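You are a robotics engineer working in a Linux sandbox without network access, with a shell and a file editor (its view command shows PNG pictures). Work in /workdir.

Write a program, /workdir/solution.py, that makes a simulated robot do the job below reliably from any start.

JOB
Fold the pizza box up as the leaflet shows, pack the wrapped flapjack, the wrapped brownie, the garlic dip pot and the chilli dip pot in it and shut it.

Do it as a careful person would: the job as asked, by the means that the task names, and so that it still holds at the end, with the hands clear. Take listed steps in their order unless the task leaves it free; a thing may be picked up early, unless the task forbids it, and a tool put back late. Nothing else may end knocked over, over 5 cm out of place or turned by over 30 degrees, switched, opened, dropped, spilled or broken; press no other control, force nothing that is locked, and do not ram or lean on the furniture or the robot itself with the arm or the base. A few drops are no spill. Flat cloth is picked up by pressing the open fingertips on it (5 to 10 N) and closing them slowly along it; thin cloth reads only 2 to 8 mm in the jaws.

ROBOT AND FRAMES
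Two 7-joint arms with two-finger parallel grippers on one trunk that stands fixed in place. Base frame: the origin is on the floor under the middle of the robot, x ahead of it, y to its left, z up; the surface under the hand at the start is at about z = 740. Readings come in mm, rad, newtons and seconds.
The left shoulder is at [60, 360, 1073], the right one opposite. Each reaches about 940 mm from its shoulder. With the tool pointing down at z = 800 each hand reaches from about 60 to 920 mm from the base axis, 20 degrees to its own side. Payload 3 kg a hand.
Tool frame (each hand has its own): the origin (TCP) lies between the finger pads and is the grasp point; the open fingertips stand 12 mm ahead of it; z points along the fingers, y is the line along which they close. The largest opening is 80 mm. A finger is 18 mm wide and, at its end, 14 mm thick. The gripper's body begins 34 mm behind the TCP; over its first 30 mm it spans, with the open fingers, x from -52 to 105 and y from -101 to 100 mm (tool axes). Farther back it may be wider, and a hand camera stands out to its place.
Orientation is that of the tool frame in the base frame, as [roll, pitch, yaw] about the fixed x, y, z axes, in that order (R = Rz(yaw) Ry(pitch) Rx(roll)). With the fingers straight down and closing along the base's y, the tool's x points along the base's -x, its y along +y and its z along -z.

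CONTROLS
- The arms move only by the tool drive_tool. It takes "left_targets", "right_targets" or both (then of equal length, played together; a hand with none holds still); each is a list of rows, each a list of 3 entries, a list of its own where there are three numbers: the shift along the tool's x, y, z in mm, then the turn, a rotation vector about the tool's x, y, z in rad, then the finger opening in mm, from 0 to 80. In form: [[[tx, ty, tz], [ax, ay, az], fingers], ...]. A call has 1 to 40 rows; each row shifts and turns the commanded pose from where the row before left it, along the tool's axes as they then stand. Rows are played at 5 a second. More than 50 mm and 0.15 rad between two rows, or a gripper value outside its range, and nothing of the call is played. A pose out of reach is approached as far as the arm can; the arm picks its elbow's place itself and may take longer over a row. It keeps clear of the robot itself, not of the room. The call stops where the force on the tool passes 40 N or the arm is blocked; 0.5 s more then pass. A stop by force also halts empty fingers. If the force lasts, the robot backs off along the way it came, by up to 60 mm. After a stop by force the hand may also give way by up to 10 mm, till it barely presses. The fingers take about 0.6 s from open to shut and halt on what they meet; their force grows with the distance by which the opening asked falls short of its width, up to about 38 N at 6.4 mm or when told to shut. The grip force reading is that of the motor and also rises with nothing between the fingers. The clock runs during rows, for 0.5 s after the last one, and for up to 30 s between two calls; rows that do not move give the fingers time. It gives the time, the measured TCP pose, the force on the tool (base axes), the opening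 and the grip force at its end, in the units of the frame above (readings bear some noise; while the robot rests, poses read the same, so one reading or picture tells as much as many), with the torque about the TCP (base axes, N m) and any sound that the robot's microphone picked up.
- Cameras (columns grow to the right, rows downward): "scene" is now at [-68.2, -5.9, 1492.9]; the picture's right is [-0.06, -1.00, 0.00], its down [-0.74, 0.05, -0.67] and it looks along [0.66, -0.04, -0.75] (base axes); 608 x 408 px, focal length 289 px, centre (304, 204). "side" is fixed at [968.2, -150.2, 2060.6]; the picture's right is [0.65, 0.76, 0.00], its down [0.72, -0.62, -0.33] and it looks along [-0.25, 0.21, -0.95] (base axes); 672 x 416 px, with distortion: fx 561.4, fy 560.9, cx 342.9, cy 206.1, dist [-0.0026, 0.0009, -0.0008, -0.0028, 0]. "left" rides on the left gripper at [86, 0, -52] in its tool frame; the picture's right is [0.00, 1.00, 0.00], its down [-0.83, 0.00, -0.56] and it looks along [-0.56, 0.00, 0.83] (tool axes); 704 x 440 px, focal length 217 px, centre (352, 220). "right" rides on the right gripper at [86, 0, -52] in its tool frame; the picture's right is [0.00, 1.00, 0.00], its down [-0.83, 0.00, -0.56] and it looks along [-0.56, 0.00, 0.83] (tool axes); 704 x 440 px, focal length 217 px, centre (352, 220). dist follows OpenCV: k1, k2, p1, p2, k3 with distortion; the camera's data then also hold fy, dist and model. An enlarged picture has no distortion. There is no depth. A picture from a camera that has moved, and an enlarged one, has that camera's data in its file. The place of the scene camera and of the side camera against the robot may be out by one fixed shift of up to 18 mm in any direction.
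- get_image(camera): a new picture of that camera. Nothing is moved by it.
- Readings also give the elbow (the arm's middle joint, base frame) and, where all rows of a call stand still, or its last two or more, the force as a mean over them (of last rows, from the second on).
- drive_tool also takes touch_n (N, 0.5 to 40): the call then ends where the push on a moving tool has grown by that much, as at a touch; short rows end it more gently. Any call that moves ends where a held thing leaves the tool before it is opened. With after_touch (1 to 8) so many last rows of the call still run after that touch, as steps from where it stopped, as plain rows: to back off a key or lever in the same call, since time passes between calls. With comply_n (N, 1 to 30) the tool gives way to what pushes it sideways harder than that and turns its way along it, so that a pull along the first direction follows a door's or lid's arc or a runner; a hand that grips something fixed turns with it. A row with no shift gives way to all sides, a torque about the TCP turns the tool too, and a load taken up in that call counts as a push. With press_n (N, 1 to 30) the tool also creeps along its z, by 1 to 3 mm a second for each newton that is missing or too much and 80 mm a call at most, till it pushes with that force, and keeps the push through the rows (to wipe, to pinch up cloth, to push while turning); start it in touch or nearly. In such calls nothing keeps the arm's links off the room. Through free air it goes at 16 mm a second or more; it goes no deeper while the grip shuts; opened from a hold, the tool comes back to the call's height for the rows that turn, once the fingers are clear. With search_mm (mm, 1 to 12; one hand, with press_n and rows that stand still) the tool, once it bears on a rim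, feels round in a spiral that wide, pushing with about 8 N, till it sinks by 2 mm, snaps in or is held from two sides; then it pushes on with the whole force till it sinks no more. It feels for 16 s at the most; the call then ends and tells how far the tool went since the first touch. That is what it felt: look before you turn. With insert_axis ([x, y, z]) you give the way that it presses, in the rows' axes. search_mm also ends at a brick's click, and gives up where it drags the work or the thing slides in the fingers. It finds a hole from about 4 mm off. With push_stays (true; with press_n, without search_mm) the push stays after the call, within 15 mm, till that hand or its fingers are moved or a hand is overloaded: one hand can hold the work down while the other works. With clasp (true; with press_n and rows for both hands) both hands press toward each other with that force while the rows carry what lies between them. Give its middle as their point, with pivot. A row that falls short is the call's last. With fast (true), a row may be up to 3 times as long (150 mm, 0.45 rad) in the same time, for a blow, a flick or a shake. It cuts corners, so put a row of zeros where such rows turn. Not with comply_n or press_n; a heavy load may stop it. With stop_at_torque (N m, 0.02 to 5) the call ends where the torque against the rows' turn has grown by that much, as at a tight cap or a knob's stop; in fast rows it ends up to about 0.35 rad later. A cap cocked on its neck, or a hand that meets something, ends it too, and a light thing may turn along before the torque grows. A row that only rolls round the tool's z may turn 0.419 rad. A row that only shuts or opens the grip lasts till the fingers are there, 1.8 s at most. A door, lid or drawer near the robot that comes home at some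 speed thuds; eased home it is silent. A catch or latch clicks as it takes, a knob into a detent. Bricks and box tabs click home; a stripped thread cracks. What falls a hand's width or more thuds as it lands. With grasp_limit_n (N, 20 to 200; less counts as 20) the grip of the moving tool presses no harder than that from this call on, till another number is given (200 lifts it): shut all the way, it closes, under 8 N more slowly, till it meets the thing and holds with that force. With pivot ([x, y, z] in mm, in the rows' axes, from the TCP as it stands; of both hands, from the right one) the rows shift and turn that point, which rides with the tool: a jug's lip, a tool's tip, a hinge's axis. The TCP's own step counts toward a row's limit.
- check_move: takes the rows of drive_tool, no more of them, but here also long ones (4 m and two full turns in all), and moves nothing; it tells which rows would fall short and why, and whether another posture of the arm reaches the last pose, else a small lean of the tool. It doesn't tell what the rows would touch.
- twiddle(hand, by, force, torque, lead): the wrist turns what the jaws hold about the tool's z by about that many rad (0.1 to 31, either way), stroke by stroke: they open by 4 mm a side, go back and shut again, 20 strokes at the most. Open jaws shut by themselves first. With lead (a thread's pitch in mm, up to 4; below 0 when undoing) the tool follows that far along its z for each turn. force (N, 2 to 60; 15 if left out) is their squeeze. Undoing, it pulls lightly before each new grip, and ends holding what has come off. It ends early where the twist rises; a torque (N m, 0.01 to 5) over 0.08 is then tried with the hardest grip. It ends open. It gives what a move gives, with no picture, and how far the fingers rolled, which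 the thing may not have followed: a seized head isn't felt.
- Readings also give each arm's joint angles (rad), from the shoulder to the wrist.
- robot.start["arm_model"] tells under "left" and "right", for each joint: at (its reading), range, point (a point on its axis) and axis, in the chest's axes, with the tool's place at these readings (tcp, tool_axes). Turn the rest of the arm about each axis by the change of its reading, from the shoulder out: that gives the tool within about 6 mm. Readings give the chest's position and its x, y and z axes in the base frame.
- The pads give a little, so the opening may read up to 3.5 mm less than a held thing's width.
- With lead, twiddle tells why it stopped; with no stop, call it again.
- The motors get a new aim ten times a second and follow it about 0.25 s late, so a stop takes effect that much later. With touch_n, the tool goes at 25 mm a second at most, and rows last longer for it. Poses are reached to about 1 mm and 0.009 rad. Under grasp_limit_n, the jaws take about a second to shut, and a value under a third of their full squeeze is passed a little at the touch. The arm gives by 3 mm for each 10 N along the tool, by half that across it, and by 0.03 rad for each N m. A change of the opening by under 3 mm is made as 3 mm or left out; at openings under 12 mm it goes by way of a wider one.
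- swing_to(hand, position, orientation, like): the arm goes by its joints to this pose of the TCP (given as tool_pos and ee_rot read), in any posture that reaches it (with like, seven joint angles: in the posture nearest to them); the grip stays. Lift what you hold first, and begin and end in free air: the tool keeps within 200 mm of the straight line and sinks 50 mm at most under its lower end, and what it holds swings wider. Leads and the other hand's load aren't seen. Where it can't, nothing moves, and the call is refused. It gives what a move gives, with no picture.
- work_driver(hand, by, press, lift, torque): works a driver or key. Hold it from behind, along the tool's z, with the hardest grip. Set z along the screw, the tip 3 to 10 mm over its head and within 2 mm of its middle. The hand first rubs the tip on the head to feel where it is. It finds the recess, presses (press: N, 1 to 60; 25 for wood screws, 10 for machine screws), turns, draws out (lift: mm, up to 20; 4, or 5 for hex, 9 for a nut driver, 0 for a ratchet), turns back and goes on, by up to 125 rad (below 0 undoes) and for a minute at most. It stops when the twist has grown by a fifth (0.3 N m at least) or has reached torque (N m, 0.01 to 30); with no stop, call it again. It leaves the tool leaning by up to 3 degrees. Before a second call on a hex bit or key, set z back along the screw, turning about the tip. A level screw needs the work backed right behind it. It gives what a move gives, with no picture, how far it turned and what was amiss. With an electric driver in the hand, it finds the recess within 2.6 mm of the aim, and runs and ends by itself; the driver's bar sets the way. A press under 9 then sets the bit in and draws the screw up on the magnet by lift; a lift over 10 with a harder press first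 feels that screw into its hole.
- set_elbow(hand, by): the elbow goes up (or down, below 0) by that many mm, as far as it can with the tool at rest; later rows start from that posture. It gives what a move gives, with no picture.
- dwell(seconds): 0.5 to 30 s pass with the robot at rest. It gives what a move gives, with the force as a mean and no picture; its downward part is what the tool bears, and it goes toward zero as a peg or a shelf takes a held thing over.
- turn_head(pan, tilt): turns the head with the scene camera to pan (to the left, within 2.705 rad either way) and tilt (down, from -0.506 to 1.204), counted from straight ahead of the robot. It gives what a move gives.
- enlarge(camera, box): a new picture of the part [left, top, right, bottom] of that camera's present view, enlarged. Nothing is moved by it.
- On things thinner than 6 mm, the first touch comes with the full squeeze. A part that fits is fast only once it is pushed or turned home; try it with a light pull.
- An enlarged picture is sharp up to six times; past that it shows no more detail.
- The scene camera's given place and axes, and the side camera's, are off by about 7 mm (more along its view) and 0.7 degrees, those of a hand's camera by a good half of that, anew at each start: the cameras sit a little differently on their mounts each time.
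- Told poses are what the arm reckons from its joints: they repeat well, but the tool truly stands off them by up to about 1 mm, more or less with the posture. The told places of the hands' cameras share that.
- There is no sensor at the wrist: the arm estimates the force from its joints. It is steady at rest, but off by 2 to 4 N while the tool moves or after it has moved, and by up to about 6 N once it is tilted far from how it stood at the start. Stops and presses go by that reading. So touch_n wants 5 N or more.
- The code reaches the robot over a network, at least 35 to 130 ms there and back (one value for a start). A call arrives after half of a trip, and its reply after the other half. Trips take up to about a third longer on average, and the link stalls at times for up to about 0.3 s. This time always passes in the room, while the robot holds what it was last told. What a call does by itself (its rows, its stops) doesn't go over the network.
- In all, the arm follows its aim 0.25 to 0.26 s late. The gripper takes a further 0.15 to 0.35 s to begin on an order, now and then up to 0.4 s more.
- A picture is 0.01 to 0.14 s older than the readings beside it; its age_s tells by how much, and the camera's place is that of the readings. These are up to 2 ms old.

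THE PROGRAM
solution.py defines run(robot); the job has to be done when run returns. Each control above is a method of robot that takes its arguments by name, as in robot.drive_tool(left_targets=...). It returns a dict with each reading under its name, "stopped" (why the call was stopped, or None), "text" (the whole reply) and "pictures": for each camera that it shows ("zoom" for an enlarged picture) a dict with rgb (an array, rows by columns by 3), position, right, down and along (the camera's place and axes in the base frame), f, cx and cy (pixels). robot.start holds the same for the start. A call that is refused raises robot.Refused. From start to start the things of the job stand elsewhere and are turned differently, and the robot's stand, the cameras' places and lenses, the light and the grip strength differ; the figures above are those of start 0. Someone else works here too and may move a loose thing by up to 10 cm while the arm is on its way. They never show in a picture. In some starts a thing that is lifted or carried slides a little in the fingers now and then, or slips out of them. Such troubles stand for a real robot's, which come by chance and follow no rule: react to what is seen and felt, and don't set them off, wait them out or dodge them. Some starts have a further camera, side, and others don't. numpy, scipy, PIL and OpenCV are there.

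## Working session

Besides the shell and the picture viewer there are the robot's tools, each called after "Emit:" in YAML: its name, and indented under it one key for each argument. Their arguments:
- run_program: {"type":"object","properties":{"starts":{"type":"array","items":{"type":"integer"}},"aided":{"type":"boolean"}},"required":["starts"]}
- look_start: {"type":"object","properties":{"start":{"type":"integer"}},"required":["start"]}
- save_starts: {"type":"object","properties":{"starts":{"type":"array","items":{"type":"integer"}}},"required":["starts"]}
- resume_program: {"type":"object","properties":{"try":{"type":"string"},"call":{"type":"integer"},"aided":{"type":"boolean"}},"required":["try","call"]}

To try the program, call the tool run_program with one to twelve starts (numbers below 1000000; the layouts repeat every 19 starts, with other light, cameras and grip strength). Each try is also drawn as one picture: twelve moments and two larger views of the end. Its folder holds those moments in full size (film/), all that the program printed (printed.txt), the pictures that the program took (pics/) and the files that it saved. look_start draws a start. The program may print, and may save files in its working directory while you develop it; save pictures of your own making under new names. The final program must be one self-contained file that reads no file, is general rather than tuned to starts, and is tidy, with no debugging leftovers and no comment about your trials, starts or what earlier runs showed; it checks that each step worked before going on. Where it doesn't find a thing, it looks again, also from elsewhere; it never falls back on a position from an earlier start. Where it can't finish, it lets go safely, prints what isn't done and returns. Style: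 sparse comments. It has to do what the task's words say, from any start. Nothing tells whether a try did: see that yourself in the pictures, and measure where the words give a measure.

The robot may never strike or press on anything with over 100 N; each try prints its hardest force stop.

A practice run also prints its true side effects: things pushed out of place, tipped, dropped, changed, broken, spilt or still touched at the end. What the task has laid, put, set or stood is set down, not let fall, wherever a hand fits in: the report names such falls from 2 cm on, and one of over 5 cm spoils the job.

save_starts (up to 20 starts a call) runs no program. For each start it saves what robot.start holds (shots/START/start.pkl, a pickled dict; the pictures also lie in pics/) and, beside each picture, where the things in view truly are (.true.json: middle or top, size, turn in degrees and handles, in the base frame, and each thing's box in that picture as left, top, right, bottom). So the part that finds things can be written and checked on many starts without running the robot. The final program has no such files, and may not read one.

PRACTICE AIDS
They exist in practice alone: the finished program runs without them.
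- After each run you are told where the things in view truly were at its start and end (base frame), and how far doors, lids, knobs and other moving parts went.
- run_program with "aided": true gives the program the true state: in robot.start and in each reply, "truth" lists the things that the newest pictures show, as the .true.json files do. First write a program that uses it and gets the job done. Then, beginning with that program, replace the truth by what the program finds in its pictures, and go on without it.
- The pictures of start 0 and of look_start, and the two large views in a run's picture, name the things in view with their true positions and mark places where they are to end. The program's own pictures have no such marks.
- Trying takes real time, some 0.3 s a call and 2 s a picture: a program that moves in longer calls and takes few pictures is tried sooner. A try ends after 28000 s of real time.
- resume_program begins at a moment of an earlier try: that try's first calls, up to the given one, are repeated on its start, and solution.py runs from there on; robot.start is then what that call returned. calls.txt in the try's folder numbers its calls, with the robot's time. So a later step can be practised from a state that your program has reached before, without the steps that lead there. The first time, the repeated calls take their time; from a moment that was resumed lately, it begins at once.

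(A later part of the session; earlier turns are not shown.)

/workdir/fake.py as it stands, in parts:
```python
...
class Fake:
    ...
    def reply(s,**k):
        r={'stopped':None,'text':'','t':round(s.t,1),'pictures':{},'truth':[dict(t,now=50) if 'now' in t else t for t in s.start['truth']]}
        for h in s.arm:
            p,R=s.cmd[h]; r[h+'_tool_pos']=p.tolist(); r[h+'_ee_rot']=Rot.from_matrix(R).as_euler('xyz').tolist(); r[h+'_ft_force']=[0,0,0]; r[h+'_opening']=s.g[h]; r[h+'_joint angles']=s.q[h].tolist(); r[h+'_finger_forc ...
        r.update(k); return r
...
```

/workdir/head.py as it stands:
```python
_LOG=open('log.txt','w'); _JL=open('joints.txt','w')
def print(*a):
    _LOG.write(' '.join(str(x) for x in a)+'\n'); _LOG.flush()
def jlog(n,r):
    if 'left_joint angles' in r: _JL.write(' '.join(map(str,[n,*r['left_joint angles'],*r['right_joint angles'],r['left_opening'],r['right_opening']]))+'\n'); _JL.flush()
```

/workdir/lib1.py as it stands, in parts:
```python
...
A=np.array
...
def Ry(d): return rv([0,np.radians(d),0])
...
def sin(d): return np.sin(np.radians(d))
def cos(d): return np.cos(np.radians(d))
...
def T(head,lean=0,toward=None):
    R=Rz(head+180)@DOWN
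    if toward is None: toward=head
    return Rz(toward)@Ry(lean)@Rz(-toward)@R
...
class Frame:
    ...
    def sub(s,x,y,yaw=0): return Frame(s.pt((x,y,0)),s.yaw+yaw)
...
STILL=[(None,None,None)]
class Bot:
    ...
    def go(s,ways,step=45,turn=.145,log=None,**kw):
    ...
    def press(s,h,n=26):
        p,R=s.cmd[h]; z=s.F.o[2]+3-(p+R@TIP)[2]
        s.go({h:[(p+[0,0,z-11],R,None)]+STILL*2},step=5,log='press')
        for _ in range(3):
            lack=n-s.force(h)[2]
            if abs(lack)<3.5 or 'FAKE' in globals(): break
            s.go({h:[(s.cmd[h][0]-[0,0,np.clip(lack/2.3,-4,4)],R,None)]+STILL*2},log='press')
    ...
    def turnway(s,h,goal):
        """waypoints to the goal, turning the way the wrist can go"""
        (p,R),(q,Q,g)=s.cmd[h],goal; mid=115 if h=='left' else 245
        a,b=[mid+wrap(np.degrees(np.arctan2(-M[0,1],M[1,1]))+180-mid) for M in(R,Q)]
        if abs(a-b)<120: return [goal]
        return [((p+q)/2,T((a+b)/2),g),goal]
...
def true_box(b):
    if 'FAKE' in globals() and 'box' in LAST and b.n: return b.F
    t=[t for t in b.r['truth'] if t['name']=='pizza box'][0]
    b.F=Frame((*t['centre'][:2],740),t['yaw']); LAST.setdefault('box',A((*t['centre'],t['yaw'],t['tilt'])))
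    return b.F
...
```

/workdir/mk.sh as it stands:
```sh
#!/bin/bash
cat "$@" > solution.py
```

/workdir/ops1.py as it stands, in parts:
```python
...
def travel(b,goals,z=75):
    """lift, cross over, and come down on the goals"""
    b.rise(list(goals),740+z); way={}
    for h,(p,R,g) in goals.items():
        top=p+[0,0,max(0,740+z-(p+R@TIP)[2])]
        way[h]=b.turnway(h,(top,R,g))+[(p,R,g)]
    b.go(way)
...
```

```bash
cd /workdir && for d in runs/00[2-9]* runs/01[0-6]*; do echo "== $d"; sed -n '/^def run/,$p' $d/solution.py | head -14 | cut -c1-170; done | head -170
```

```text
== runs/002_start2
def run(robot):
    def sv(r,n):
        for c,p in r['pictures'].items():
            Image.fromarray(p['rgb']).save(f'{n}_{c}.png'); print(n,c,p['rgb'].shape)
    sv(robot.enlarge(camera='side',box=[0,0,270,215]),'a')
    sv(robot.enlarge(camera='side',box=[0,50,135,150]),'b')
    sv(robot.enlarge(camera='side',box=[100,0,235,100]),'c')
    sv(robot.enlarge(camera='side',box=[90,120,390,360]),'d')
    r=robot.drive_tool(left_targets=[[[0,0,0],[0,0,0],0]]*3)
    print({k:v for k,v in r.items() if k!='pictures'}, list(r['pictures']))
    print(robot.check_move(left_targets=[[[0,0,200],[0,0,0],0],[[-600,0,0],[0,0,0],0]]))
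    print([a for a in dir(robot) if not a.startswith('_')])
== runs/003_start2
def run(robot):
    def sv(r,n):
        for c,p in r['pictures'].items():
            Image.fromarray(p['rgb']).save(f'{n}_{c}.png')
    pts={1:(80,215),2:(177,145),3:(275,88),4:(368,35),5:(138,280),6:(242,218),7:(333,160),8:(413,110)}
    for k,(x,y) in pts.items():
        u=-38.6+x*347.3/672+0; v=y*215/416
        u=x*347.3/672
        sv(robot.enlarge(camera='side',box=[max(0,int(u-56)),max(0,int(v-35)),max(0,int(u-56))+112,max(0,int(v-35))+70]),f'l{k}')
== runs/004_start16
def run(robot):
    b=Bot(robot)
    T={t['name']:t for t in robot.start['truth']}
    c=A(T['pizza box']['centre']); B=Rz(T['pizza box']['yaw'])
    # left hand camera straight down over the blank
    Rc=DOWN@Ry(34)
    cam=A([86,0,-52.])
    for i,y in enumerate((0,230)):
        p=c+B@A([0,y,260])-Rc@cam
        b.go(left=[(p,Rc)],log='view')
        b.pic('left',f'top{i}')
        b.zoom('left',[352-200,220-125,352+200,220+125])
    b.go(left=[((520,100,1000),DOWN,80)],log='')
    Rr=frame([0,1,0],[0,0,1])
== runs/005_start16
def run(robot):
    b=BB(robot); W=b.W
    b.view('v0'); b.ang()
    Rh=T(-90,30,-70)
    Rw=T(180)
    b.go(right=[W((40,-60,150),Rh,0)],left=[W((-145,50,150),Rw,0)],log='over')
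    b.go(right=[W((40,-60,12),Rh,0,at=(9,0,12))],left=[W((-145,50,10),Rw,0)],log='low')
    b.go(left=[W((-145,50,-5),Rw,0)],touch_n=5,step=2,log='table')
    b.go(left=[(None,)]*3,log='rest')
    b.go(right=[W((40,-60,-8),Rh,0,at=(9,0,12))],touch_n=15,step=2,log='hold')
    b.go(right=[(None,)]*3,log='rest')
    b.view('v1'); b.ang()
    b.go(left=[W((-136,50,1),Rw,0,at=(-9,0,12))],log='by')
    for x in (-132,-131,-130,-129):
== runs/006_start16
def run(robot):
    b=BB(robot); W=b.W
    b.view('v0'); b.ang()
    Rh=T(-90,30,-70)
    Rw=T(180)
    b.go(right=[W((0,-60,150),Rh,0),W((0,-60,12),Rh,0,at=(9,0,12))],left=[W((-136,50,150),Rw,0,at=(-9,0,12)),W((-136,50,10),Rw,0,at=(-9,0,12))],log='over')
    b.go(right=[W((0,-60,-1),Rh,0,at=(9,0,12)),(None,),(None,)],left=[W((-136,50,1),Rw,0,at=(-9,0,12))],step=3,log='hold')
    for x in (-131,-130,-129):
        b.go(left=[W((x,50,1),Rw,0,at=(-9,0,12)),(None,),(None,)],log='push %g'%x);b.ang()
    for x,z in ((-129,3),(-128.5,6),(-127,9),(-123,14),(-115,16),(-105,18),(-93,20)):
        b.go(left=[W((x,50,z),Rw,0,at=(-9,0,12)),(None,),(None,)],step=3,log='lift %g'%x);b.ang()
    for x in (-93,-88,-83,-78):
        b.go(left=[W((x,50,20),Rw,0,at=(-9,0,12)),(None,),(None,)],step=5,log='over %g'%x);b.ang()
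        b.go(left=[W((-120,50,20),Rw,0,at=(-9,0,12)),(None,),(None,)],step=8);b.ang('back')
== runs/007_start16
def run(robot):
    b=BB(robot,(574,161),8); W=b.W
    Rw=T(180)
    b.go(left=[W((-133,50,1),Rw,0,at=(-9,0,12))])
    for x in (-129,-128,-127,-126):
        b.go(left=[W((x,50,.5),Rw,0,at=(-9,0,12)),(None,),(None,)],log='push %g'%x);b.ang()
    for x,z in ((-126,3),(-126,6),(-125,9),(-122,14),(-115,16),(-105,18),(-93,20)):
        b.go(left=[W((x,50,z),Rw,0,at=(-9,0,12)),(None,),(None,)],step=3,log='lift %g'%x);b.ang()
    if max(t.get('now',0) for t in b.r['truth'])<20: return
    for x in (-88,-83,-78):
        b.go(left=[W((x,50,20),Rw,0,at=(-9,0,12)),(None,),(None,)],step=5,log='over %g'%x);b.ang()
        b.go(left=[W((-120,50,20),Rw,0,at=(-9,0,12)),(None,),(None,)],step=8);b.ang('back')
    b.r=robot.dwell(seconds=10);b.ang()
    b.view('v3'); b.ang()
== runs/008_start16
def run(robot):
    b=BB(robot); W=b.W
    b.view('v0'); b.ang()
    Rh=T(-90,35,-90)
    Rw=T(90,4,180); g=70; at=(0,35,12)
    print(Rw)
    if (Rw@A(at))[0]>0: at=(0,-35,12)
    b.go(right=[W((0,-50,150),Rh,0),W((0,-50,12),Rh,0,at=(9,0,12))],left=[W((-136,30,150),Rw,g,at=at),W((-136,30,10),Rw,g,at=at)],log='over')
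    b.go(right=[W((0,-50,-4),Rh,0,at=(9,0,12)),(None,),(None,)],left=[W((-135,30,1.2),Rw,g,at=at)],step=3,log='hold')
    for x in (-130,-129,-128,-127):
        b.go(left=[W((x,30,1.2),Rw,g,at=at),(None,),(None,)],log='push %g'%x);b.ang()
    for x,z in ((-127,3),(-127,6),(-126,9),(-123,14),(-115,16),(-105,18),(-93,20)):
        b.go(left=[W((x,30,z),Rw,g,at=at),(None,),(None,)],step=3,log='lift %g'%x);b.ang()
    if max(t.get('now',0) for t in b.r['truth'])<20: return
== runs/009_start16
def run(robot):
    b=BB(robot); W=b.W
    b.view('v0'); b.ang()
    Rh=T(-90,22,-90)
    Rw=T(90,3,180); g=70; at=(0,35,12)
    if (Rw@A(at))[0]>0: at=(0,-35,12)
    Y=45
    b.go(right=[W((0,-55,150),Rh,0),W((0,-55,12),Rh,0,at=(9,0,12))],left=[W((-136,Y,150),Rw,g,at=at),W((-136,Y,10),Rw,g,at=at)],log='over')
    b.go(right=[W((0,-55,-4),Rh,0,at=(9,0,12)),(None,),(None,)],left=[W((-135,Y,0),Rw,g,at=at)],step=3,log='hold')
    for x in (-130,-129,-128,-127):
        b.go(left=[W((x,Y,0),Rw,g,at=at),(None,),(None,)],log='push %g'%x);b.ang()
    for x,z in ((-127,3),(-127,6),(-126,9),(-123,14),(-115,16),(-105,18),(-93,20)):
        b.go(left=[W((x,Y,z),Rw,g,at=at),(None,),(None,)],step=3,log='lift %g'%x);b.ang()
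        if z>8 and max(t.get('now',0) for t in b.r['truth'])<5: return
== runs/010_start16
def run(robot):
    b=BB(robot); W=b.W
    b.view('v0'); b.ang()
    Rh=T(0,22,0)
    Rw=T(90,3,180); g=60; at=(0,g/2,12)
    if (Rw@A(at))[0]>0: at=(0,-g/2,12)
    Y=0
    b.go(left=[W((-200,Y,250),Rw,g,at=at)])
    b.go(right=[W((100,-200,250),Rh,0),W((80,0,150),Rh,0),W((80,0,12),Rh,0,at=(9,0,12))])
    b.go(left=[W((-136,Y,10),Rw,g,at=at)],log='over')
    b.go(right=[W((80,0,-8),Rh,0,at=(9,0,12)),(None,),(None,)],left=[W((-135,Y,0),Rw,g,at=at)],step=3,log='hold')
    for x in (-129,-127,-126,-125):
        b.go(left=[W((x,Y,0),Rw,g,at=at),(None,),(None,)],log='push %g'%x);b.ang()
    for x,z in ((-125,2),(-125,4),(-124.5,6),(-124,9),(-121,14),(-115,16),(-105,18),(-93,20)):
== runs/011_start16
def run(robot):
    b=BB(robot); W=b.W
    b.view('v0'); b.ang()
    Rh=T(0,22,0)
    Rw=T(90,4,180); g=70; at=(0,g/2,12)
    if (Rw@A(at))[0]>0: at=(0,-g/2,12)
    Y=0
    b.go(left=[W((-200,Y,250),Rw,g,at=at)])
    b.go(right=[W((100,-200,250),T(-90),0),W((85,0,150),Rh,0),W((85,0,12),Rh,0,at=(9,0,12))])
    b.go(left=[W((-136,Y,10),Rw,g,at=at)],log='over')
    b.go(right=[W((85,0,-8),Rh,0,at=(9,0,12)),(None,),(None,)],left=[W((-135,Y,.7),Rw,g,at=at)],step=3,log='hold')
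    for x in (-129,-127,-126,-125):
        b.go(left=[W((x,Y,.7),Rw,g,at=at),(None,),(None,)],log='push %g'%x);b.ang()
    for x,z in ((-125,2),(-125,4),(-124.5,6),(-124,9),(-121,14),(-115,16),(-105,18),(-93,20)):
== runs/012_start16
def run(robot):
    b=BB(robot); W=b.W
    b.view('v0'); b.ang()
    R0=T(180)
    b.go(left=[W((0,20,100),R0,80),W((0,20,8),R0,80)],log='over')
    b.go(left=[W((0,20,0),R0,80),(None,),(None,)],step=3,log='press');b.ang()
    b.c=A([500,161,740.]); b.B=Rz(0)
    b.go(left=[W((0,20,0),R0,80),(None,),(None,)],step=10,log='drag');b.ang()
    b.go(left=[W((0,20,60),R0,80)]);b.ang()
    bx=[t for t in b.r['truth'] if t['name']=='pizza box'][0]
    if 'FAKE' not in globals(): b.c[:2]=bx['centre'][:2]; b.B=Rz(bx['yaw'])
    Rh=T(180,22,180)
    Rw=T(90,4,0); g=70; at=(0,g/2,12)
    Y=0
== runs/013_start16
def run(robot):
    b=BB(robot); W=b.W
    R0=T(180)
    for z,st,dx in ((0,3,30),(-4,3,-30),(-4,10,30),(-4,25,-30)):
        b.go(left=[W((0,20,8),R0,80)])
        b.go(left=[W((0,20,z),R0,80)]+HOLD,step=4,log='press');b.ang()
        b.go(left=[W((dx,20,z),R0,80)],step=st,log=f'drag {dx} step {st}');b.ang()
        b.go(left=[W((dx,20,8),R0,80)]);b.ang();sync(b)
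    Y=0
    def pose(xi,th,g,press):
        R=T(90,th,180); at=(0,-g/2-(14 if th>0 else 9),12)
```

```bash
cd /workdir && sed -n '/^    def pose(xi/,$p' runs/013_start16/solution.py | cut -c1-200; cut -c1-200 runs/013_start16/printed.txt | tail -32; for d in runs/014* runs/015*; do echo "== $d"; sed -n '/^def run/,$p' $d/solution.py | cut -c1-190; cut -c1-170 $d/printed.txt | tail -22; done
```

```text
    def pose(xi,th,g,press):
        R=T(90,th,180); at=(0,-g/2-(14 if th>0 else 9),12)
        return W((xi-(14 if th>0 else 9),Y,3-press),R,g,at=at)
    g=76; xi=58
    b.go(left=[pose(xi,-2,g,-30),pose(xi,-2,g,-5)],log='over')
    b.go(left=[pose(xi,-2,g,2),pose(xi,-2,g,6)]+HOLD,step=3,log='press');b.ang()
    for g in (73,70,67):
        b.go(left=[pose(xi,-2,g,6)]+HOLD+HOLD,log=f'g {g}');b.ang(b.r['left_finger_force'])
    for th in (0,2,4,7,10,14):
        b.go(left=[pose(xi,th,g,6)]+HOLD,turn=.03,log=f'th {th}');b.ang(b.r['left_finger_force'])
    if max(t.get('now',0) for t in b.r['truth'])<5: return
    for th,g in ((16,60),(18,52),(20,44),(22,36),(24,30),(24,45),(26,27),(26,45)):
        b.go(left=[pose(xi,th,g,6)]+HOLD,step=2,log=f'th {th} g {g}');b.ang(b.r['left_finger_force'])
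== runs/014_start16
def run(robot):
    b=BB(robot); W=b.W
    Rh=T(180,22,180)
    Rw=T(0); g=0; at=(-8.7,0,12)
    Y=0
    b.go(left=[W((100,20,100),T(90),g),W((136,Y,100),Rw,g,at=at),W((136,Y,10),Rw,g,at=at)],log='over')
    b.go(right=[W((-30,-50,150),Rh,0),W((-30,0,12),Rh,0,at=(9,0,12))])
    b.go(right=[W((-30,0,-7),Rh,0,at=(9,0,12))]+HOLD,left=[W((135,Y,.3),Rw,g,at=at)],step=3,log='hold')
    for x in (130,128,126.5):
        b.go(left=[W((x,Y,.3),Rw,g,at=at)]+HOLD,log='push %g'%x);b.ang()
    for x,z in ((126.5,2),(126.5,4),(126,6),(125.5,9),(123.5,14),(115,16),(105,18),(93,20)):
        b.go(left=[W((x,Y,z),Rw,g,at=at)]+HOLD,step=3,log='lift %g'%x);b.ang()
        if z>8 and max(t.get('now',0) for t in b.r['truth'])<5: return
        if x in(115,105):
            b.go(left=[W((x+15,Y,z),Rw,g,at=at)]+HOLD,step=8,log='back');b.ang('back')
    for x in (88,83,78):
        b.go(left=[W((x,Y,20),Rw,g,at=at)]+HOLD,step=5,log='over %g'%x);b.ang()
        b.go(left=[W((120,Y,20),Rw,g,at=at)]+HOLD,step=8,log='back');b.ang('back')
    b.r=robot.dwell(seconds=10);b.ang()
    b.view('v3'); b.ang()
== runs/015_start13
def run(robot):
    b=BB(robot); W=b.W
    b.view('v0')
    Rh=T(180,22,180)
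    Rw=T(0); g=0; at=(-8.7,0,12)
    Y=0
    b.go(left=[W((136,Y,100),Rw,g,at=at),W((136,Y,10),Rw,g,at=at)],log='over')
    b.go(right=[W((-60,0,150),Rh,0),W((-30,0,12),Rh,0,at=(9,0,12))])
    b.go(right=[W((-30,0,-7),Rh,0,at=(9,0,12))]+HOLD,left=[W((135,Y,.3),Rw,g,at=at)],step=3,log='hold')
    for x in (130,128,126.5):
        b.go(left=[W((x,Y,.3),Rw,g,at=at)]+HOLD,log='push %g'%x);b.ang()
    for x,z in ((126.5,2),(126.5,4),(126,6),(125.5,9),(123.5,14),(115,16),(105,18),(93,20)):
        b.go(left=[W((x,Y,z),Rw,g,at=at)]+HOLD,step=3,log='lift %g'%x);b.ang()
        if z>8 and max(t.get('now',0) for t in b.r['truth'])<5: return
        if x in(115,105):
            b.go(left=[W((x+15,Y,z),Rw,g,at=at)]+HOLD,step=8,log='back');b.ang('back')
    for x in (88,83,78):
        b.go(left=[W((x,Y,20),Rw,g,at=at)]+HOLD,step=5,log='over %g'%x);b.ang()
        b.go(left=[W((120,Y,20),Rw,g,at=at)]+HOLD,step=8,log='back');b.ang('back')
    b.r=robot.dwell(seconds=10);b.ang()
    b.view('v3'); b.ang()
```

```bash
cd /workdir && ls runs/013_start16; cut -c1-200 runs/013_start16/log.txt 2>/dev/null | tail -32; cat runs/013_start16/calls.txt | tail -5 | cut -c1-200; for d in runs/01[6-9]* runs/020*; do echo "== $d"; sed -n '/^def run/,$p' $d/solution.py | cut -c1-170 | head -16; cut -c1-170 $d/log.txt | tail -14; done
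```

```text
calls.txt
film
film.png
log.txt
printed.txt
solution.py
[23.9] drag 30 step 10 l [21.5 18.8 15.5] err[-8.4 -1.7  7.5] F[ 0.3 -0.3 -1.8] o79.9 stopped in row 3 (left hand): the force on the tool passed its limit at 40 N (the readings are from after the stop
     t=23.9 ([535.0, 159.0, 742.0], 4.0, 0)
[24.9]  l [30.2 20.  19.7] err[ 0.2  0.1 -0.3] F[-0.1 -0.5 -2.2] o79.9  ['stops so far: 1, the hardest at 40 N']
     t=24.9 ([535.0, 159.0, 741.0], 4.0, 0)
[25.7]  l [-0.4 20.2 19.7] err[-0.4  0.1 -0.3] F[ 0.9 -0.1 -1.3] o79.9  ['stops so far: 1, the hardest at 40 N']
[27.3] press l [ 0.4 19.6 15.3] err[ 0.4 -0.4  7.3] F[-4.8  2.3 15.5] o79.9  ['stops so far: 1, the hardest at 40 N']
     t=27.3 ([536.0, 159.0, 741.0], 4.0, 0)
[28.2] drag -30 step 25 l [ 0.4 19.3 15.5] err[30.4  1.4  7.5] F[-0.4 -0.5 -0.7] o79.9 stopped in row 2 (left hand): the force on the tool passed its limit at 40 N (the readings are from after the sto
     t=28.2 ([535.0, 159.0, 741.0], 4.0, 0)
[29.2]  l [-29.9  20.2  20.3] err[0.1 0.2 0.3] F[ 0.6 -0.2 -3.1] o79.9  ['stops so far: 2, the hardest at 40 N']
     t=29.2 ([535.0, 159.0, 742.0], 4.0, 0)
[32.9] over l [96.1  0.3 19.1] err[-0.4  0.3  0.7] F[-0.6 -0.1 -0.5] o76.0  ['stops so far: 2, the hardest at 40 N']
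[34.9] press l [96.9  0.4 14.1] err[0.4 0.5 6.7] F[-5.   1.1 11.7] o76.0  ['stops so far: 2, the hardest at 40 N']
     t=34.9 ([535.0, 158.0, 741.0], 4.0, 0)
[36.5] g 73 l [96.6  0.3 14.1] err[1.6 0.4 6.7] F[-2.3  0.7 10.8] o73.5  ['stops so far: 2, the hardest at 40 N']
    1.7 t=36.5 ([536.0, 158.0, 741.0], 4.0, 0)
[38.2] g 70 l [95.8  0.1 14. ] err[2.4 0.3 6.5] F[ 0.8  0.4 10.9] o70.6  ['stops so far: 2, the hardest at 40 N']
    2.7 t=38.2 ([535.0, 158.0, 741.0], 4.0, 0)
[39.8] g 67 l [95.1  0.4 14. ] err[3.1 0.6 6.5] F[ 3.5 -0.6  8.6] o70.1  ['stops so far: 2, the hardest at 40 N']
    7.5 t=39.8 ([535.0, 158.0, 741.0], 4.0, 0)
[41.3] th 0 l [94.4  0.1 14.9] err[2.9 0.3 5.9] F[ 3.8 -0.   9.2] o70.0  ['stops so far: 2, the hardest at 40 N']
    8.0 t=41.3 Rs=2.6 ([534.0, 158.0, 741.0], 4.0, 0)
[42.7] th 2 l [92.9  0.1 16.2] err[1.9 0.2 5.5] F[1.2 1.4 9.3] o69.2  ['stops so far: 2, the hardest at 40 N']
    4.7 t=42.7 Rs=5.5 ([533.0, 158.0, 741.0], 4.0, 0)
[44.1] th 4 l [91.7  0.  17.6] err[1.2 0.1 5.3] F[-1.7  2.4  9.1] o67.5  ['stops so far: 2, the hardest at 40 N']
    0.2 t=44.1 Rs=0.4 ([532.0, 158.0, 741.0], 4.0, 0)
[45.6] th 7 l [90.6 -0.  19.6] err[0.9 0.  4.9] F[-1.5  1.4  7.6] o67.3  ['stops so far: 2, the hardest at 40 N']
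    0.0 t=45.6 Rs=0.4 ([532.0, 158.0, 741.0], 4.0, 0)
[47.0] th 10 l [89.4 -0.2 21.9] err[ 0.7 -0.2  4.8] F[-1.7  2.   7.4] o67.2  ['stops so far: 2, the hardest at 40 N']
    0.1 t=47.0 Rs=0.4 ([532.0, 158.0, 741.0], 4.0, 0)
[48.7] th 14 l [87.8 -0.  25. ] err[0.6 0.  4.9] F[-2.   1.6  9.1] o67.1  ['stops so far: 2, the hardest at 40 N']
    0.0 t=48.7 Rs=0.4 ([532.0, 158.0, 741.0], 4.0, 0)
28 42.7 s drive_tool
29 44.1 s drive_tool
30 45.6 s drive_tool
31 47.0 s drive_tool
32 48.7 s drive_tool
== runs/016_start13
def run(robot):
    b=BB(robot); W=b.W
    b.view('v0')
    Rh=T(180,22,180)
    Rw=T(90,4,0); g=60; at=(0,g/2,12)
    Y=0
    b.go(left=[W((136,Y,100),Rw,g,at=at),W((136,Y,10),Rw,g,at=at)],log='over')
    b.go(right=[W((-70,0,150),Rh,0),W((-55,0,12),Rh,0,at=(9,0,12))])
    b.go(right=[W((-55,0,-10),Rh,0,at=(9,0,12))]+HOLD,left=[W((135,Y,-.7),Rw,g,at=at)],step=3,log='hold')
    for x in (130,128,125.5):
        b.go(left=[W((x,Y,-.7),Rw,g,at=at)]+HOLD,log='push %g'%x);b.ang()
    for x,z in ((125.5,2),(125.5,4),(125,6),(124.5,9),(123,14),(115,16),(105,18),(93,20)):
        if x==93: g=44; at=(0,g/2,12)
        b.go(left=[W((x,Y,z),Rw,g,at=at)]+HOLD,step=3,log='lift %g'%x);b.ang()
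        if z>8 and max(t.get('now',0) for t in b.r['truth'])<5: return
        if x in(115,105):
[11.1] push 128 l [101.    0.3  15.1] err[0.7 1.9 1.7] F[2.7 8.3 2.9] o61.4  
     t=11.1 ([571.0, 191.0, 741.0], 60.0, 0)
[12.3] push 125.5 l [100.4   0.3  15. ] err[1.7 3.6 1.6] F[ 5.5 10.9  2. ] o62.0  
     t=12.3 ([571.0, 191.0, 741.0], 60.0, 0)
[13.5] lift 125.5 l [100.2   0.7  16.8] err[1.3 3.6 0.7] F[ 6.7 10.2 -0.1] o62.0  
     t=13.5 Rs=2.3 ([571.0, 191.0, 741.0], 60.0, 0)
[14.7] lift 125.5 l [100.2   0.6  18.9] err[1.4 3.6 0.8] F[ 6.8 10.9 -0.7] o62.0  
     t=14.7 Rs=5.5 ([571.0, 191.0, 741.0], 60.0, 0)
[15.9] lift 125 l [99.9  0.6 20. ] err[ 1.4  3.7 -0.1] F[ 7.  10.6 -2.5] o62.0  
     t=15.9 Rs=7.2 ([571.0, 191.0, 741.0], 60.0, 0)
[17.3] lift 124.5 l [99.5  0.7 22.4] err[ 1.4  3.9 -0.7] F[ 6.8 10.6 -3.4] o62.3  
     t=17.3 Rs=10.8 ([571.0, 191.0, 741.0], 60.0, 0)
[18.4] lift 123 l [97.8  0.9 25.8] err[ 1.1  3.9 -2.3] F[-0.2 -2.2  0.2] o60.1 stopped in row 3 (right hand): the force on the tool passed its limit at 40 N (the readings
     t=18.4 Rs=0.2 ([570.0, 190.0, 741.0], 60.0, 0)
== runs/017_start13
def run(robot):
    b=BB(robot); W=b.W
    b.view('v0')
    Y=0; H=91.5
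    def pose(ua,th,g,press):
        # ua: inboard corner of the inner fingertip, from the hinge
        return W((H+ua,Y,2.8-press),T(90,th,180),g,at=(0,-g/2-14,12))
    def reach(ua,u,z,sq):
        d=np.hypot(u-ua,z-2.8); return np.degrees(np.arctan2(z-2.8,u-ua)),d-14-sq
    ua=-49
    b.go(left=[pose(ua,-1.8,78,-60),pose(ua,-1.8,78,-5)],log='over')
    b.go(left=[pose(ua,-1.8,78,2),pose(ua,-1.8,78,9)]+HOLD,step=2.5,log='press');b.ang()
    b.go(left=[pose(ua,-1.8,74,9),pose(ua+.7,-1.8,70,9),pose(ua+1.5,-1.8,66.5,9)]+HOLD+HOLD,log='sq');b.ang(b.r['left_finger_force'])
    for phi in (8,16,24,32):
        th,g=reach(ua,39.3*np.cos(np.radians(phi)),39.3*np.sin(np.radians(phi)),7.5)
        b.go(left=[pose(ua+1.5,th+1,g,9)]+HOLD,turn=.03,log=f'th {th:.1f} g {g:.1f}');b.ang(b.r['left_finger_force'])
[2.6] over l [95.7 -0.4 18.2] err[ 0.3 -0.3  0.1] F[0.1 1.8 1. ] o80.0  
[4.8] press l [95.9 -0.3 13.9] err[ 0.3 -0.1  9.8] F[-8.4  3.3 24. ] o80.0  
     t=4.8 ([570.0, 190.0, 741.0], 60.0, 0)
[6.8] sq l [94.5 -1.8 13.7] err[3.  1.7 9.4] F[ 0.2  6.3 17.3] o69.1  
    7.8 t=6.8 ([570.0, 189.0, 741.0], 59.0, 0)
[8.3] th 1.7 g 66.5 l [92.9 -1.8 15.9] err[2.7 1.1 7.9] F[ 1.   5.9 16.8] o68.8  
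    5.8 t=8.3 Rs=6.3 ([570.0, 188.0, 741.0], 59.0, 0)
[9.9] th 5.3 g 65.6 l [90.3 -1.8 18.2] err[2.1 0.  7.3] F[-1.6  3.9 15.7] o65.7  
    0.0 t=9.9 ([570.0, 188.0, 741.0], 59.0, 0)
== runs/018_start13
def run(robot):
    b=BB(robot); W=b.W
    Rh=T(180,20,180)
    R0=T(22,3.5,-68); g=80; at=(-8.5,40,12)
    Y=0
    b.go(left=[W((136,Y,100),R0,g,at=at),W((136,Y,10),R0,g,at=at)],log='over')
    b.go(right=[W((-60,0,150),Rh,0),W((-10,0,6),Rh,0,at=(9,0,12))])
    b.go(right=HOLD*4,press_n=25,push_stays=True,log='hold')
    b.go(left=[W((135,Y,-.7),R0,g,at=at)],step=3,log='down')
    for x in (130,128,126):
        b.go(left=[W((x,Y,-.7),R0,g,at=at)]+HOLD,log='push %g'%x);b.ang(b.force('right'))
    for x,z,a in ((126,3,0),(125.5,6,4),(125,9,10),(124,12,17),(122,15,22),(115,17,22),(107,19,22)):
        b.go(left=[W((x,Y,z),Ry(a)@R0,g,at=at)]+HOLD,step=2,turn=.04,log='lift %g'%x);b.ang(b.force('right'))
        if z>8 and max(t.get('now',0) for t in b.r['truth'])<5: return
    b.view('v1')
    b.go(left=[W((120,Y,45),Ry(22)@R0,g,at=at),W((140,Y,55),Ry(22)@R0,g,at=at)]+HOLD,step=8,log='back');b.ang('back')
[10.1] hold r [ 0.6 -0.4 17.1] err[ 3.4  5.2 -3.3] F[-5.  -4.2 17.8] o0.0  
[11.5] down l [128.4  39.4  16.9] err[0.2 0.1 3.2] F[-4.4  3.1  6. ] o79.7  
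[12.7] push 130 l [125.6  39.1  17.3] err[1.5 1.8 3.6] F[-0.4  6.2  5.7] o80.0  
    [-7.5 -6.9 24.2] t=12.7 ([574.0, 195.0, 741.0], 60.0, 0)
[13.8] push 128 l [123.4  38.6  17.2] err[1.9 1.5 3.5] F[1.4 6.  5.2] o80.0  
    [-7.5 -6.8 24.3] t=13.8 ([574.0, 195.0, 741.0], 60.0, 0)
[15.0] push 126 l [121.2  38.9  17.4] err[1.5 1.4 3.7] F[2.4 6.2 5.2] o80.0  
    [-7.4 -6.7 24.3] t=15.0 ([574.0, 195.0, 741.0], 60.0, 0)
[16.4] lift 126 l [118.8  39.5  18.5] err[-0.2 -0.4  1.1] F[0.  2.7 1.4] o80.0  
    [-7.1 -6.2 24.1] t=16.4 ([574.0, 195.0, 741.0], 60.0, 0)
[18.6] lift 125.5 l [119.6  39.4  21. ] err[ 0.1 -0.1  0.1] F[-0.6  1.   1. ] o80.0  
    [-6.7 -5.7 23.9] t=18.6 ([574.0, 196.0, 741.0], 60.0, 0)
[20.1] lift 125 l [120.6  39.1  24.9] err[ 0.2 -0.4  0.5] F[-1.1  0.1 -0.2] o80.0  
    [-6.3 -5.5 23.8] t=20.1 ([574.0, 196.0, 741.0], 60.0, 0)
== runs/019_start13
def run(robot):
    b=BB(robot); W=b.W
    Rh=T(180,20,180)
    R0=T(22,3.5,-68); g=80; at=(-8.5,40,12)
    Y=0
    b.go(left=[W((136,Y,100),R0,g,at=at),W((136,Y,10),R0,g,at=at)],log='over')
    b.go(right=[W((-60,0,150),Rh,0),W((-10,0,6),Rh,0,at=(9,0,12))])
    b.go(right=HOLD*4,press_n=25,push_stays=True,insert_axis=(Rh.T@[0,0,-1]).tolist(),log='hold'); b.ang(); sync(b)
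    b.go(left=[W((137,Y,8),R0,g,at=at)])
    b.go(left=[W((135,Y,-.7),R0,g,at=at)],step=3,log='down')
    for x in (130,128,126):
        b.go(left=[W((x,Y,-.7),R0,g,at=at)]+HOLD,log='push %g'%x);b.ang(b.force('right'))
    for x,z,a in ((126,3,0),(125.5,6,4),(125,9,10),(124,12,17),(122,15,22),(115,17,22),(107,19,22)):
        b.go(left=[W((x,Y,z),Ry(a)@R0,g,at=at)]+HOLD,step=2,turn=.04,log='lift %g'%x);b.ang(b.force('right'))
        if z>8 and max(t.get('now',0) for t in b.r['truth'])<5: return
    b.view('v1')
[14.0] push 130 l [124.   39.3  15. ] err[0.6 0.5 1.3] F[0.5 5.5 4. ] o80.0  
    [-5.9 -4.  24.8] t=14.0 ([571.0, 191.0, 741.0], 60.0, 0)
[15.2] push 128 l [123.5  39.2  15. ] err[1.4 1.9 1.3] F[3.4 7.2 2.4] o80.0  
    [-5.9 -4.1 24.9] t=15.2 ([571.0, 191.0, 741.0], 60.0, 0)
[16.4] push 126 l [123.   38.9  15.1] err[2.4 3.  1.4] F[ 5.9 11.1  2.1] o80.0  
    [-6.1 -4.4 25.1] t=16.4 ([571.0, 191.0, 741.0], 60.0, 0)
[17.8] lift 126 l [123.   39.   17.5] err[2.3 3.  0.1] F[ 5.5  8.4 -0.4] o80.0  
    [-6.1 -4.3 25.2] t=17.8 Rs=3.8 ([571.0, 191.0, 741.0], 60.0, 0)
[19.2] lift 125.5 l [123.6  39.   20.9] err[2.4 3.1 0. ] F[ 4.6  9.8 -3.6] o80.0  
    [-6.1 -4.2 25.2] t=19.2 Rs=7.2 ([571.0, 191.0, 741.0], 60.0, 0)
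[20.7] lift 125 l [124.8  39.   23.4] err[ 2.4  3.2 -1. ] F[ 5.1  9.7 -3.5] o80.0  
    [-6.4 -4.8 25.3] t=20.7 Rs=10.6 ([571.0, 191.0, 741.0], 60.0, 0)
[22.5] lift 124 l [121.   39.4  28. ] err[-0.2 -0.7  0.2] F[-0.3  1.4  0.3] o80.0  
    [-5.9 -4.2 24.9] t=22.5 ([571.0, 191.0, 741.0], 60.0, 0)
== runs/020_start13
def run(robot):
    b=BB(robot); W=b.W
    Rh=T(180,20,180); g=80; at=(-8.5,40,12)
    Y=-72
    R0=T(10)
    b.go(left=[W((138,Y,100),R0,g,at=at),W((138,Y,10),R0,g,at=at)],log='over')
    b.go(right=[W((-60,Y,150),Rh,0),W((-10,Y,6),Rh,0,at=(9,0,12))])
    b.go(right=HOLD*4,press_n=28,push_stays=True,insert_axis=(Rh.T@[0,0,-1]).tolist(),log='hold'); b.ang(); sync(b)
    for r,top,roll in ((32.5,22,0),(32.5,35,0),(31,35,0),(31,35,15)):
        b.go(left=[W((137,Y,20),R0,g,at=at),W((137,Y,8),R0,g,at=at)])
        b.go(left=[W((135,Y,-1),R0,g,at=at),W((131,Y,-1),R0,g,at=at),W((91.5+r,Y,-1),R0,g,at=at)],step=3,log='push')
        b.go(left=[W((91.5+r*np.cos(a),Y,1+r*np.sin(a)),Ry(roll*a/np.radians(top))@R0,g,at=at) for a in np.radians(np.linspace(4,top,6))],log='lift');b.ang(b.force('right
        b.go(left=[W((140,Y,20),R0,g,at=at)]+HOLD,step=8,log='back');b.ang('back');sync(b)
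        if part(b,'right side')>8: break
    b.view('v1')
    a=part(b,'right side')
[23.6] lift l [119.  -31.9  33.2] err[ 0.4 -0.9  1.6] F[ 1.4  1.6 -1.4] o80.0  
    [-7.4 -3.8 28.1] t=23.6 ([572.0, 192.0, 741.0], 60.0, 0)
[25.1] back l [140.6 -32.3  32.6] err[ 0.6 -1.3  0.6] F[-1.4 -0.1 -1.6] o80.0  
    back t=25.1 ([572.0, 192.0, 741.0], 60.0, 0)
[28.5] push l [125.7 -32.4  15.3] err[2.  0.9 4.3] F[1.5 8.1 7.7] o80.0  
[30.3] lift l [117.2 -32.   31.8] err[ 0.2 -1.4  1. ] F[ 0.   1.1 -1.3] o80.0  
    [-7.2 -3.7 28.2] t=30.3 ([572.0, 192.0, 741.0], 60.0, 0)
[31.9] back l [140.4 -31.9  32.8] err[ 0.1 -1.3  0.8] F[-0.   1.6  1.3] o80.0  
    back t=31.9 ([572.0, 192.0, 741.0], 60.0, 0)
[35.2] push l [124.8 -32.5  15.4] err[1.6 0.  4.4] F[0.7 5.5 5.8] o80.0  
[37.2] lift l [119.6 -32.   31.5] err[-0.1 -1.9  1.5] F[-0.3  1.5  1.7] o80.0  
    [-6.8 -3.1 27.8] t=37.2 ([572.0, 192.0, 741.0], 60.0, 0)
[38.9] back l [140.2 -32.6  33.7] err[ 0.6 -1.8  1.7] F[-0.6  0.8  0.2] o80.0  
    back t=38.9 ([572.0, 192.0, 741.0], 60.0, 0)
```

```bash
cd /workdir && cat > e4.py <<'EOF'
def jaw(F,head,ua,th,g,press):
    R=Ry(-th)@T(head); s=np.sign((R@[0,1,0])[0])
    return F((ua,0,2.8-press),R,g,(0,-s*(g/2+14),12))
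def carry(w,ua,a,c):
    dx=w*cos(a)+1.4*sin(a)-ua; dz=w*sin(a)-1.4*cos(a)-1.4
    D=np.hypot(dx,dz); return np.degrees(np.arctan2(dz,dx)-np.arcsin(c/D)),np.sqrt(D*D-c*c)-14
def trial(b,h,cr,head,w,a0,angs,sq,press=11,comp=2,split=True):
    F=true_box(b).sub(*cr); ua=w-14-74
    th0=-1.7
    travel(b,{h:jaw(F,head,ua,th0,80,-6)},60)
    b.go({h:[jaw(F,head,ua,th0,80,press)]+STILL*2},step=5,log='press')
    c=w*sin(a0)
    th,g=carry(w,ua,a0,c)
    def J(th,g,sq):
        p,R,_=jaw(F,head,ua,th,g,press); return p,R,float(np.clip(g-sq,0,80))
    b.go({h:[J(th0+comp*.5,g,0),J(th0+comp*.5,g,sq/2),J(th0+comp*.5,g,sq)]+STILL*3},log='squeeze'); print('   grip',b.r[h+'_finger_force'],b.r[h+'_opening'],g,b.r[h+'_ft_torque'])
    way=[]
    for a in angs:
        th,g=carry(w,ua,a,c); way.append(J(th+comp,g,sq))
        if split:
            b.go({h:way},log=f'a {a} th {th:.1f} g {g:.1f}'); way=[]; print('   grip',b.r[h+'_finger_force'],b.r[h+'_opening'])
            if b.r[h+'_finger_force']<2 and 'FAKE' not in globals(): break
    if way: b.go({h:way},log=f'a {a} th {th:.1f} g {g:.1f}'); print('   grip',b.r[h+'_finger_force'],b.r[h+'_opening'])
    b.go({h:[jaw(F,head,ua,th*.5,80,0),jaw(F,head,ua,0,80,-25)]},log='off')
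def part(b,name): return ([t['now'] for t in b.r['truth'] if t['name']=='pizza box '+name] or [0])[0]
def run(robot):
    b=Bot(robot); true_box(b)
    b.go({'right':[(A([350,-350,950.]),T(270),0)]})
    for cr,head,name in (((91.5,0,0),90,'right side'),((-91.5,0,180),-90,'left side')):
        trial(b,'left',cr,head,39.3,0,(5,10,15,20,25,30,35,40),7,split=name=='right side')
        a0=part(b,name); print(name,a0)
        if a0<2: trial(b,'left',cr,head,39.3,0,(5,10,15,20,25,30,35,40),11,split=name=='right side'); a0=part(b,name); print(name,a0)
        if a0>2: trial(b,'left',cr,head,39.3,a0,np.arange(a0+6,76,8),6,split=name=='right side'); print(name,part(b,name))
EOF
./mk.sh head.py lib1.py ops1.py e4.py && python3 fake.py 13
```

```text
!! call 1 run:223 r: err 0 j4 0.02 hh,ha,aa,table [150. 273. 262. 244.]Traceback (most recent call last):
  File "/workdir/fake.py", line 79, in <module>
    os.chdir('/workdir'); f=Fake(int(n),quiet=len(sys.argv)<3); os.chdir('/tmp/fk'); G={'FAKE':True}; exec(compile(src,'solution.py','exec'),G); G['run'](f); print(n,'time',round(f.t),'calls',f.n)
                                                                                                                                                 ~~~~~~~~^^^
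  File "solution.py", line 225, in run
    trial(b,'left',cr,head,39.3,0,(5,10,15,20,25,30,35,40),7,split=name=='right side')
    ~~~~~^^^^^^^^^^^^^^^^^^^^^^^^^^^^^^^^^^^^^^^^^^^^^^^^^^^^^^^^^^^^^^^^^^^^^^^^^^^^^
  File "solution.py", line 211, in trial
    b.go({h:[J(th0+comp*.5,g,0),J(th0+comp*.5,g,sq/2),J(th0+comp*.5,g,sq)]+STILL*3},log='squeeze'); print('   grip',b.r[h+'_finger_force'],b.r[h+'_opening'],g,b.r[h+'_ft_torque'])
                                                                                                                                                               ~~~^^^^^^^^^^^^^^^^
KeyError: 'left_ft_torque'
```

Emit:
run_program:
  starts: [13]
  aided: true

```text
start 13: the program ran to its end; ended at 61 s after 29 calls; force stops 2, the hardest at 47 N; side effects: none; picture: runs/029_start13/film.png
truly, at the start (base frame, mm): pizza box middle [570.0, 191.0, 741.0], turned 60.0 degrees; wrapped flapjack middle [517.0, -102.0, 761.0], turned -93.0 degrees; pizza box inside top [569.0, 191.0, 743.0], turned 60.0 degrees; wrapped brownie middle [594.0, -107.0, 763.0], turned -93.0 degrees; garlic dip pot middle [439.0, -56.0, 765.0], turned -93.0 degrees; chilli dip pot middle [434.0, -140.0, 765.0], turned -93.0 degrees; small flame crown middle [515.0, -360.0, 757.0], turned -90.0 degrees; burner cap middle [595.0, -360.0, 748.0], turned -90.0 degrees; pizza box back wall middle [470.0, 249.0, 741.0], turned to 0.0 degrees (shut 90.0, open 0.0); pizza box left side middle [514.0, 95.0, 741.0], turned to 0.0 degrees (shut 90.0, open 0.0); green board middle [516.0, -102.0, 745.0], turned -93.0 degrees; pizza box left back ear middle [415.0, 153.0, 741.0], turned to 0.0 degrees (shut 90.0, open 0.0); pizza box right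 side middle [626.0, 287.0, 741.0], turned to 0.0 degrees (shut 90.0, open 0.0); burner head middle [550.0, -470.0, 765.0], turned -90.0 degrees; pizza box right back ear middle [527.0, 345.0, 741.0], turned to 0.0 degrees (shut 90.0, open 0.0); pizza box front wall middle [671.0, 132.0, 741.0], turned to -0.0 degrees (shut 90.0, open 0.0)
truly, at the end (base frame, mm): pizza box middle [574.0, 193.0, 742.0], turned 60.0 degrees; wrapped flapjack middle [517.0, -102.0, 761.0], turned -93.0 degrees; pizza box inside top [572.0, 193.0, 743.0], turned 60.0 degrees; wrapped brownie middle [594.0, -107.0, 763.0], turned -93.0 degrees; garlic dip pot middle [439.0, -56.0, 765.0], turned -93.0 degrees; chilli dip pot middle [434.0, -140.0, 765.0], turned -93.0 degrees; pizza box left side middle [518.0, 96.0, 742.0], turned to 0.4 degrees (shut 90.0, open 0.0); pizza box left back ear middle [418.0, 155.0, 742.0], turned to 0.1 degrees (shut 90.0, open 0.0); pizza box left front ear middle [619.0, 38.0, 742.0], turned to 0.0 degrees (shut 90.0, open 0.0); pizza box back wall middle [473.0, 251.0, 741.0], turned to -0.0 degrees (shut 90.0, open 0.0); pizza box front wall middle [674.0, 134.0, 742.0], turned to 0.0 degrees (shut 90.0, open 0.0); pizza box wall top middle [694.0, 123.0, 742.0], turned to -0.0 degrees (shut 90.0, open 0.0); pizza box inner wall middle [713.0, 111.0, 742.0], turned to -0.0 degrees (shut 90.0, open 0.0); green board middle [516.0, -102.0, 745.0], turned -93.0 degrees; pizza box right side middle [629.0, 289.0, 742.0], turned to 0.1 degrees (shut 90.0, open 0.0); drip dish middle [375.0, -435.0, 749.0], turned -90.0 degrees
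truly, parts that move: pizza box back wall turns from 90 (shut) to 0 (open) degrees: 0 at the start, 0 to 0 on the way, -0 at the end; pizza box left side turns from 90 (shut) to 0 (open) degrees: 0 at the start, 0 to 1.1 on the way, 0.4 at the end; pizza box left back ear turns from 90 (shut) to 0 (open) degrees: 0 at the start, 0 to 0.1 on the way, 0.1 at the end; pizza box right side turns from 90 (shut) to 0 (open) degrees: 0 at the start, 0 to 13.2 on the way, 0.1 at the end; pizza box right back ear turns from 90 (shut) to 0 (open) degrees: 0 at the start, 0 to 0 on the way, 0 at the end; pizza box front wall turns from 90 (shut) to 0 (open) degrees: -0 at the start, -0 to 0.1 on the way, 0 at the end; pizza box right front ear turns from 90 (shut) to 0 (open) degrees: 0 at the start, 0 to 0 on the way, 0 at the end; pizza box wall top turns from 90 (shut) to 0 (open) degrees: 0 at the start, 0 to 0 on the way, -0 at the end
```

```bash
cd /workdir && ./L 200
```

```text
[4 7.7] press l [96.6 -0.1  1.6] e[-0.2 -0.1 11.4] F[-4.5 11.1 26.8] o80   
[5 14.5] squeeze l [94.2 -1.6  1.8] e[ 0.6 -1.5 10.6] F[ 0.   6.7 22. ] o72   
   grip 13.5 71.9 74.04453418583121 [-0.72, 0.58, 0.01]
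[6 15.3] a 5 th 0.4 g 74.0 l [94.3 -1.8  3.5] e[ 0.8 -1.7  9.6] F[ 1.7  5.1 18. ] o72   Rs=5.2
   grip 12.8 71.6
[7 16.1] a 10 th 2.6 g 73.7 l [93.8 -1.8  4.9] e[ 0.6 -1.8  9. ] F[ 4.7  5.7 16.9] o72   Rs=9.0
   grip 11.9 71.6
[8 16.9] a 15 th 4.9 g 73.3 l [93.6 -1.7  6.5] e[ 0.9 -1.7  8.7] F[ 2.5  3.1 16.6] o71   Rs=13.2
   grip 11.1 71.3
[9 17.7] a 20 th 7.1 g 72.8 l [92.  -1.8  8.3] e[-0.3 -1.7  8.6] F[ 0.2  5.5 17.8] o67   (572.0, 191.0, 741.0, 60.0, 0) Rs=0.0
   grip 0.1 66.7
[10 18.7] off l [95.9 -0.4 28.3] e[-0.9 -0.4  0.5] F[ 1.4  1.7 -1. ] o80   (570.0, 188.0, 742.0, 60.0, 0)
right side 0.0
[13 22.7] press l [96.4 -0.3  1.6] e[-0.4 -0.3 11.4] F[-1.5  9.8 25.3] o80   
[14 29.3] squeeze l [95.9 -1.8  1.8] e[ 2.2 -1.8 10.6] F[ 5.7  2.2 20.1] o69   
   grip 15.7 68.8 74.04453418583121 [-0.76, 0.9, -0.29]
[15 30.1] a 5 th 0.4 g 74.0 l [95.7 -1.7  3.6] e[ 2.2 -1.6  9.7] F[ 4.7  2.5 18.6] o69   Rs=5.5
   grip 15.3 68.8
[16 30.9] a 10 th 2.6 g 73.7 l [93.6 -1.2  5.2] e[ 0.3 -1.1  9.3] F[ 4.7  6.4 18.3] o62   (566.0, 181.0, 741.0, 58.0, 0) Rs=0.1
   grip 0.1 62.0
[17 32.4] off l [96.2 -0.2 28.1] e[-0.6 -0.2  0.3] F[-1.5 -0.9  0.5] o80   
right side 0.1
[20 37.3] press l [-97.8  -0.1   1.7] e[-1.  -0.1 11.5] F[ 1.4 12.2 27.1] o80   
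[21 44.1] squeeze l [-94.6  -1.8   1.8] e[-1.  -1.8 10.6] F[ 1.   5.4 23.3] o72   
   grip 13.0 71.6 74.04453418583121 [0.24, 0.14, -0.06]
[22 45.0] a 40 th 16.0 g 68.9 l [-93.7  -1.7   3.1] e[-8.7 -1.7 -3.1] F[ 1.6  1.2 -0.2] o70 stopped in row 2 (left hand): the force on the tool passed its limit at 47 N (the readings are from after th
   grip 1.9 70.4
[23 47.0] off l [-96.4  -0.4  28. ] e[ 0.5 -0.4  0.2] F[ 0.3  3.3 -0.8] o80   
left side 1.1
[26 51.7] press l [-96.6  -1.    1.7] e[ 0.2 -1.  11.5] F[-0.2 12.1 30.9] o80   
[27 58.5] squeeze l [-94.6  -2.5   1.9] e[-0.9 -2.4 10.7] F[-1.5  5.6 25.2] o68   (571.0, 185.0, 741.0, 59.0, 0)
   grip 13.4 68.5 74.04453418583121 [0.64, -0.01, -0.05]
[28 59.5] a 40 th 16.0 g 68.9 l [-93.9  -2.8   4.2] e[-8.5 -2.7 -2. ] F[ 0.5  0.8 -0.1] o74 stopped in row 3 (left hand): the force on the tool passed its limit at 44 N (the readings are from after th
   grip 0.2 73.8
[29 60.6] off l [-96.5  -0.1  27.6] e[ 0.5 -0.  -0.2] F[2.  1.5 0.3] o80   (574.0, 193.0, 742.0, 60.0, 0)
left side 0.4
```

```bash
cd /workdir && sed -i "s/r\[h+'_finger_force'\]=0/r[h+'_finger_force']=0; r[h+'_ft_torque']=[0,0,0]/" fake.py && cat > e4.py <<'EOF'
def edge(b):
    t=[t for t in b.r['truth'] if t['name']=='pizza box right side']
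    return t and (t[0]['centre'][2],t[0]['now'])
def trial(b,name,Y,R0,g,at,lean,d=7):
    h='left'; F=true_box(b).sub(130.8,Y,0); print('==',name)
    P=lambda x,z,l=0:F((x-(222-np.sqrt(222**2-z*z)),0,z),Ry(l)@R0,g,at)
    goal=P(10,40); b.go({h:b.turnway(h,goal)+[P(8,8)]})
    b.go({h:[P(6,4),P(5,-2),P(0,-2),P(-d,-2)]+STILL},step=5,log='push')
    b.go({h:[P(-d,z,l) for z,l in((2,0),(5,0),(8,lean*.15),(12,lean*.3))]},log='lift'); print(edge(b))
    b.go({h:[P(-d,z,l) for z,l in((14,lean*.5),(16,lean*.75),(18,lean))]},log='lean'); print(edge(b))
    for k in (4,8,14):
        b.go({h:[P(-d-k,18,lean)]},step=2,log='in'); print(edge(b))
    b.go({h:[P(0,18,lean),P(15,20,lean),P(15,45,lean*.5)]},step=12,log='out')
def run(robot):
    b=Bot(robot); F=true_box(b)
    travel(b,{'right':F((-112,-30,8),T(180,10),0),'left':F((140,0,75),T(0),0)}); b.press('right',22)
    trial(b,'side face 24',-30,T(0),0,(-8.7,0,12),24)
    trial(b,'pad edge 24',-72,T(-10),80,(-8.5,-40,12),24)
    R=Ry(3)@T(90); s=np.sign((R@[0,1,0])[0])
    trial(b,'pad face 42',-30,R,80,(0,s*40,12),40)
    trial(b,'side face 40',-30,T(180),0,(8.7,0,12),40)
EOF
./mk.sh head.py lib1.py ops1.py e4.py && python3 fake.py 13
```

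```text
13 time 56 calls 35
```

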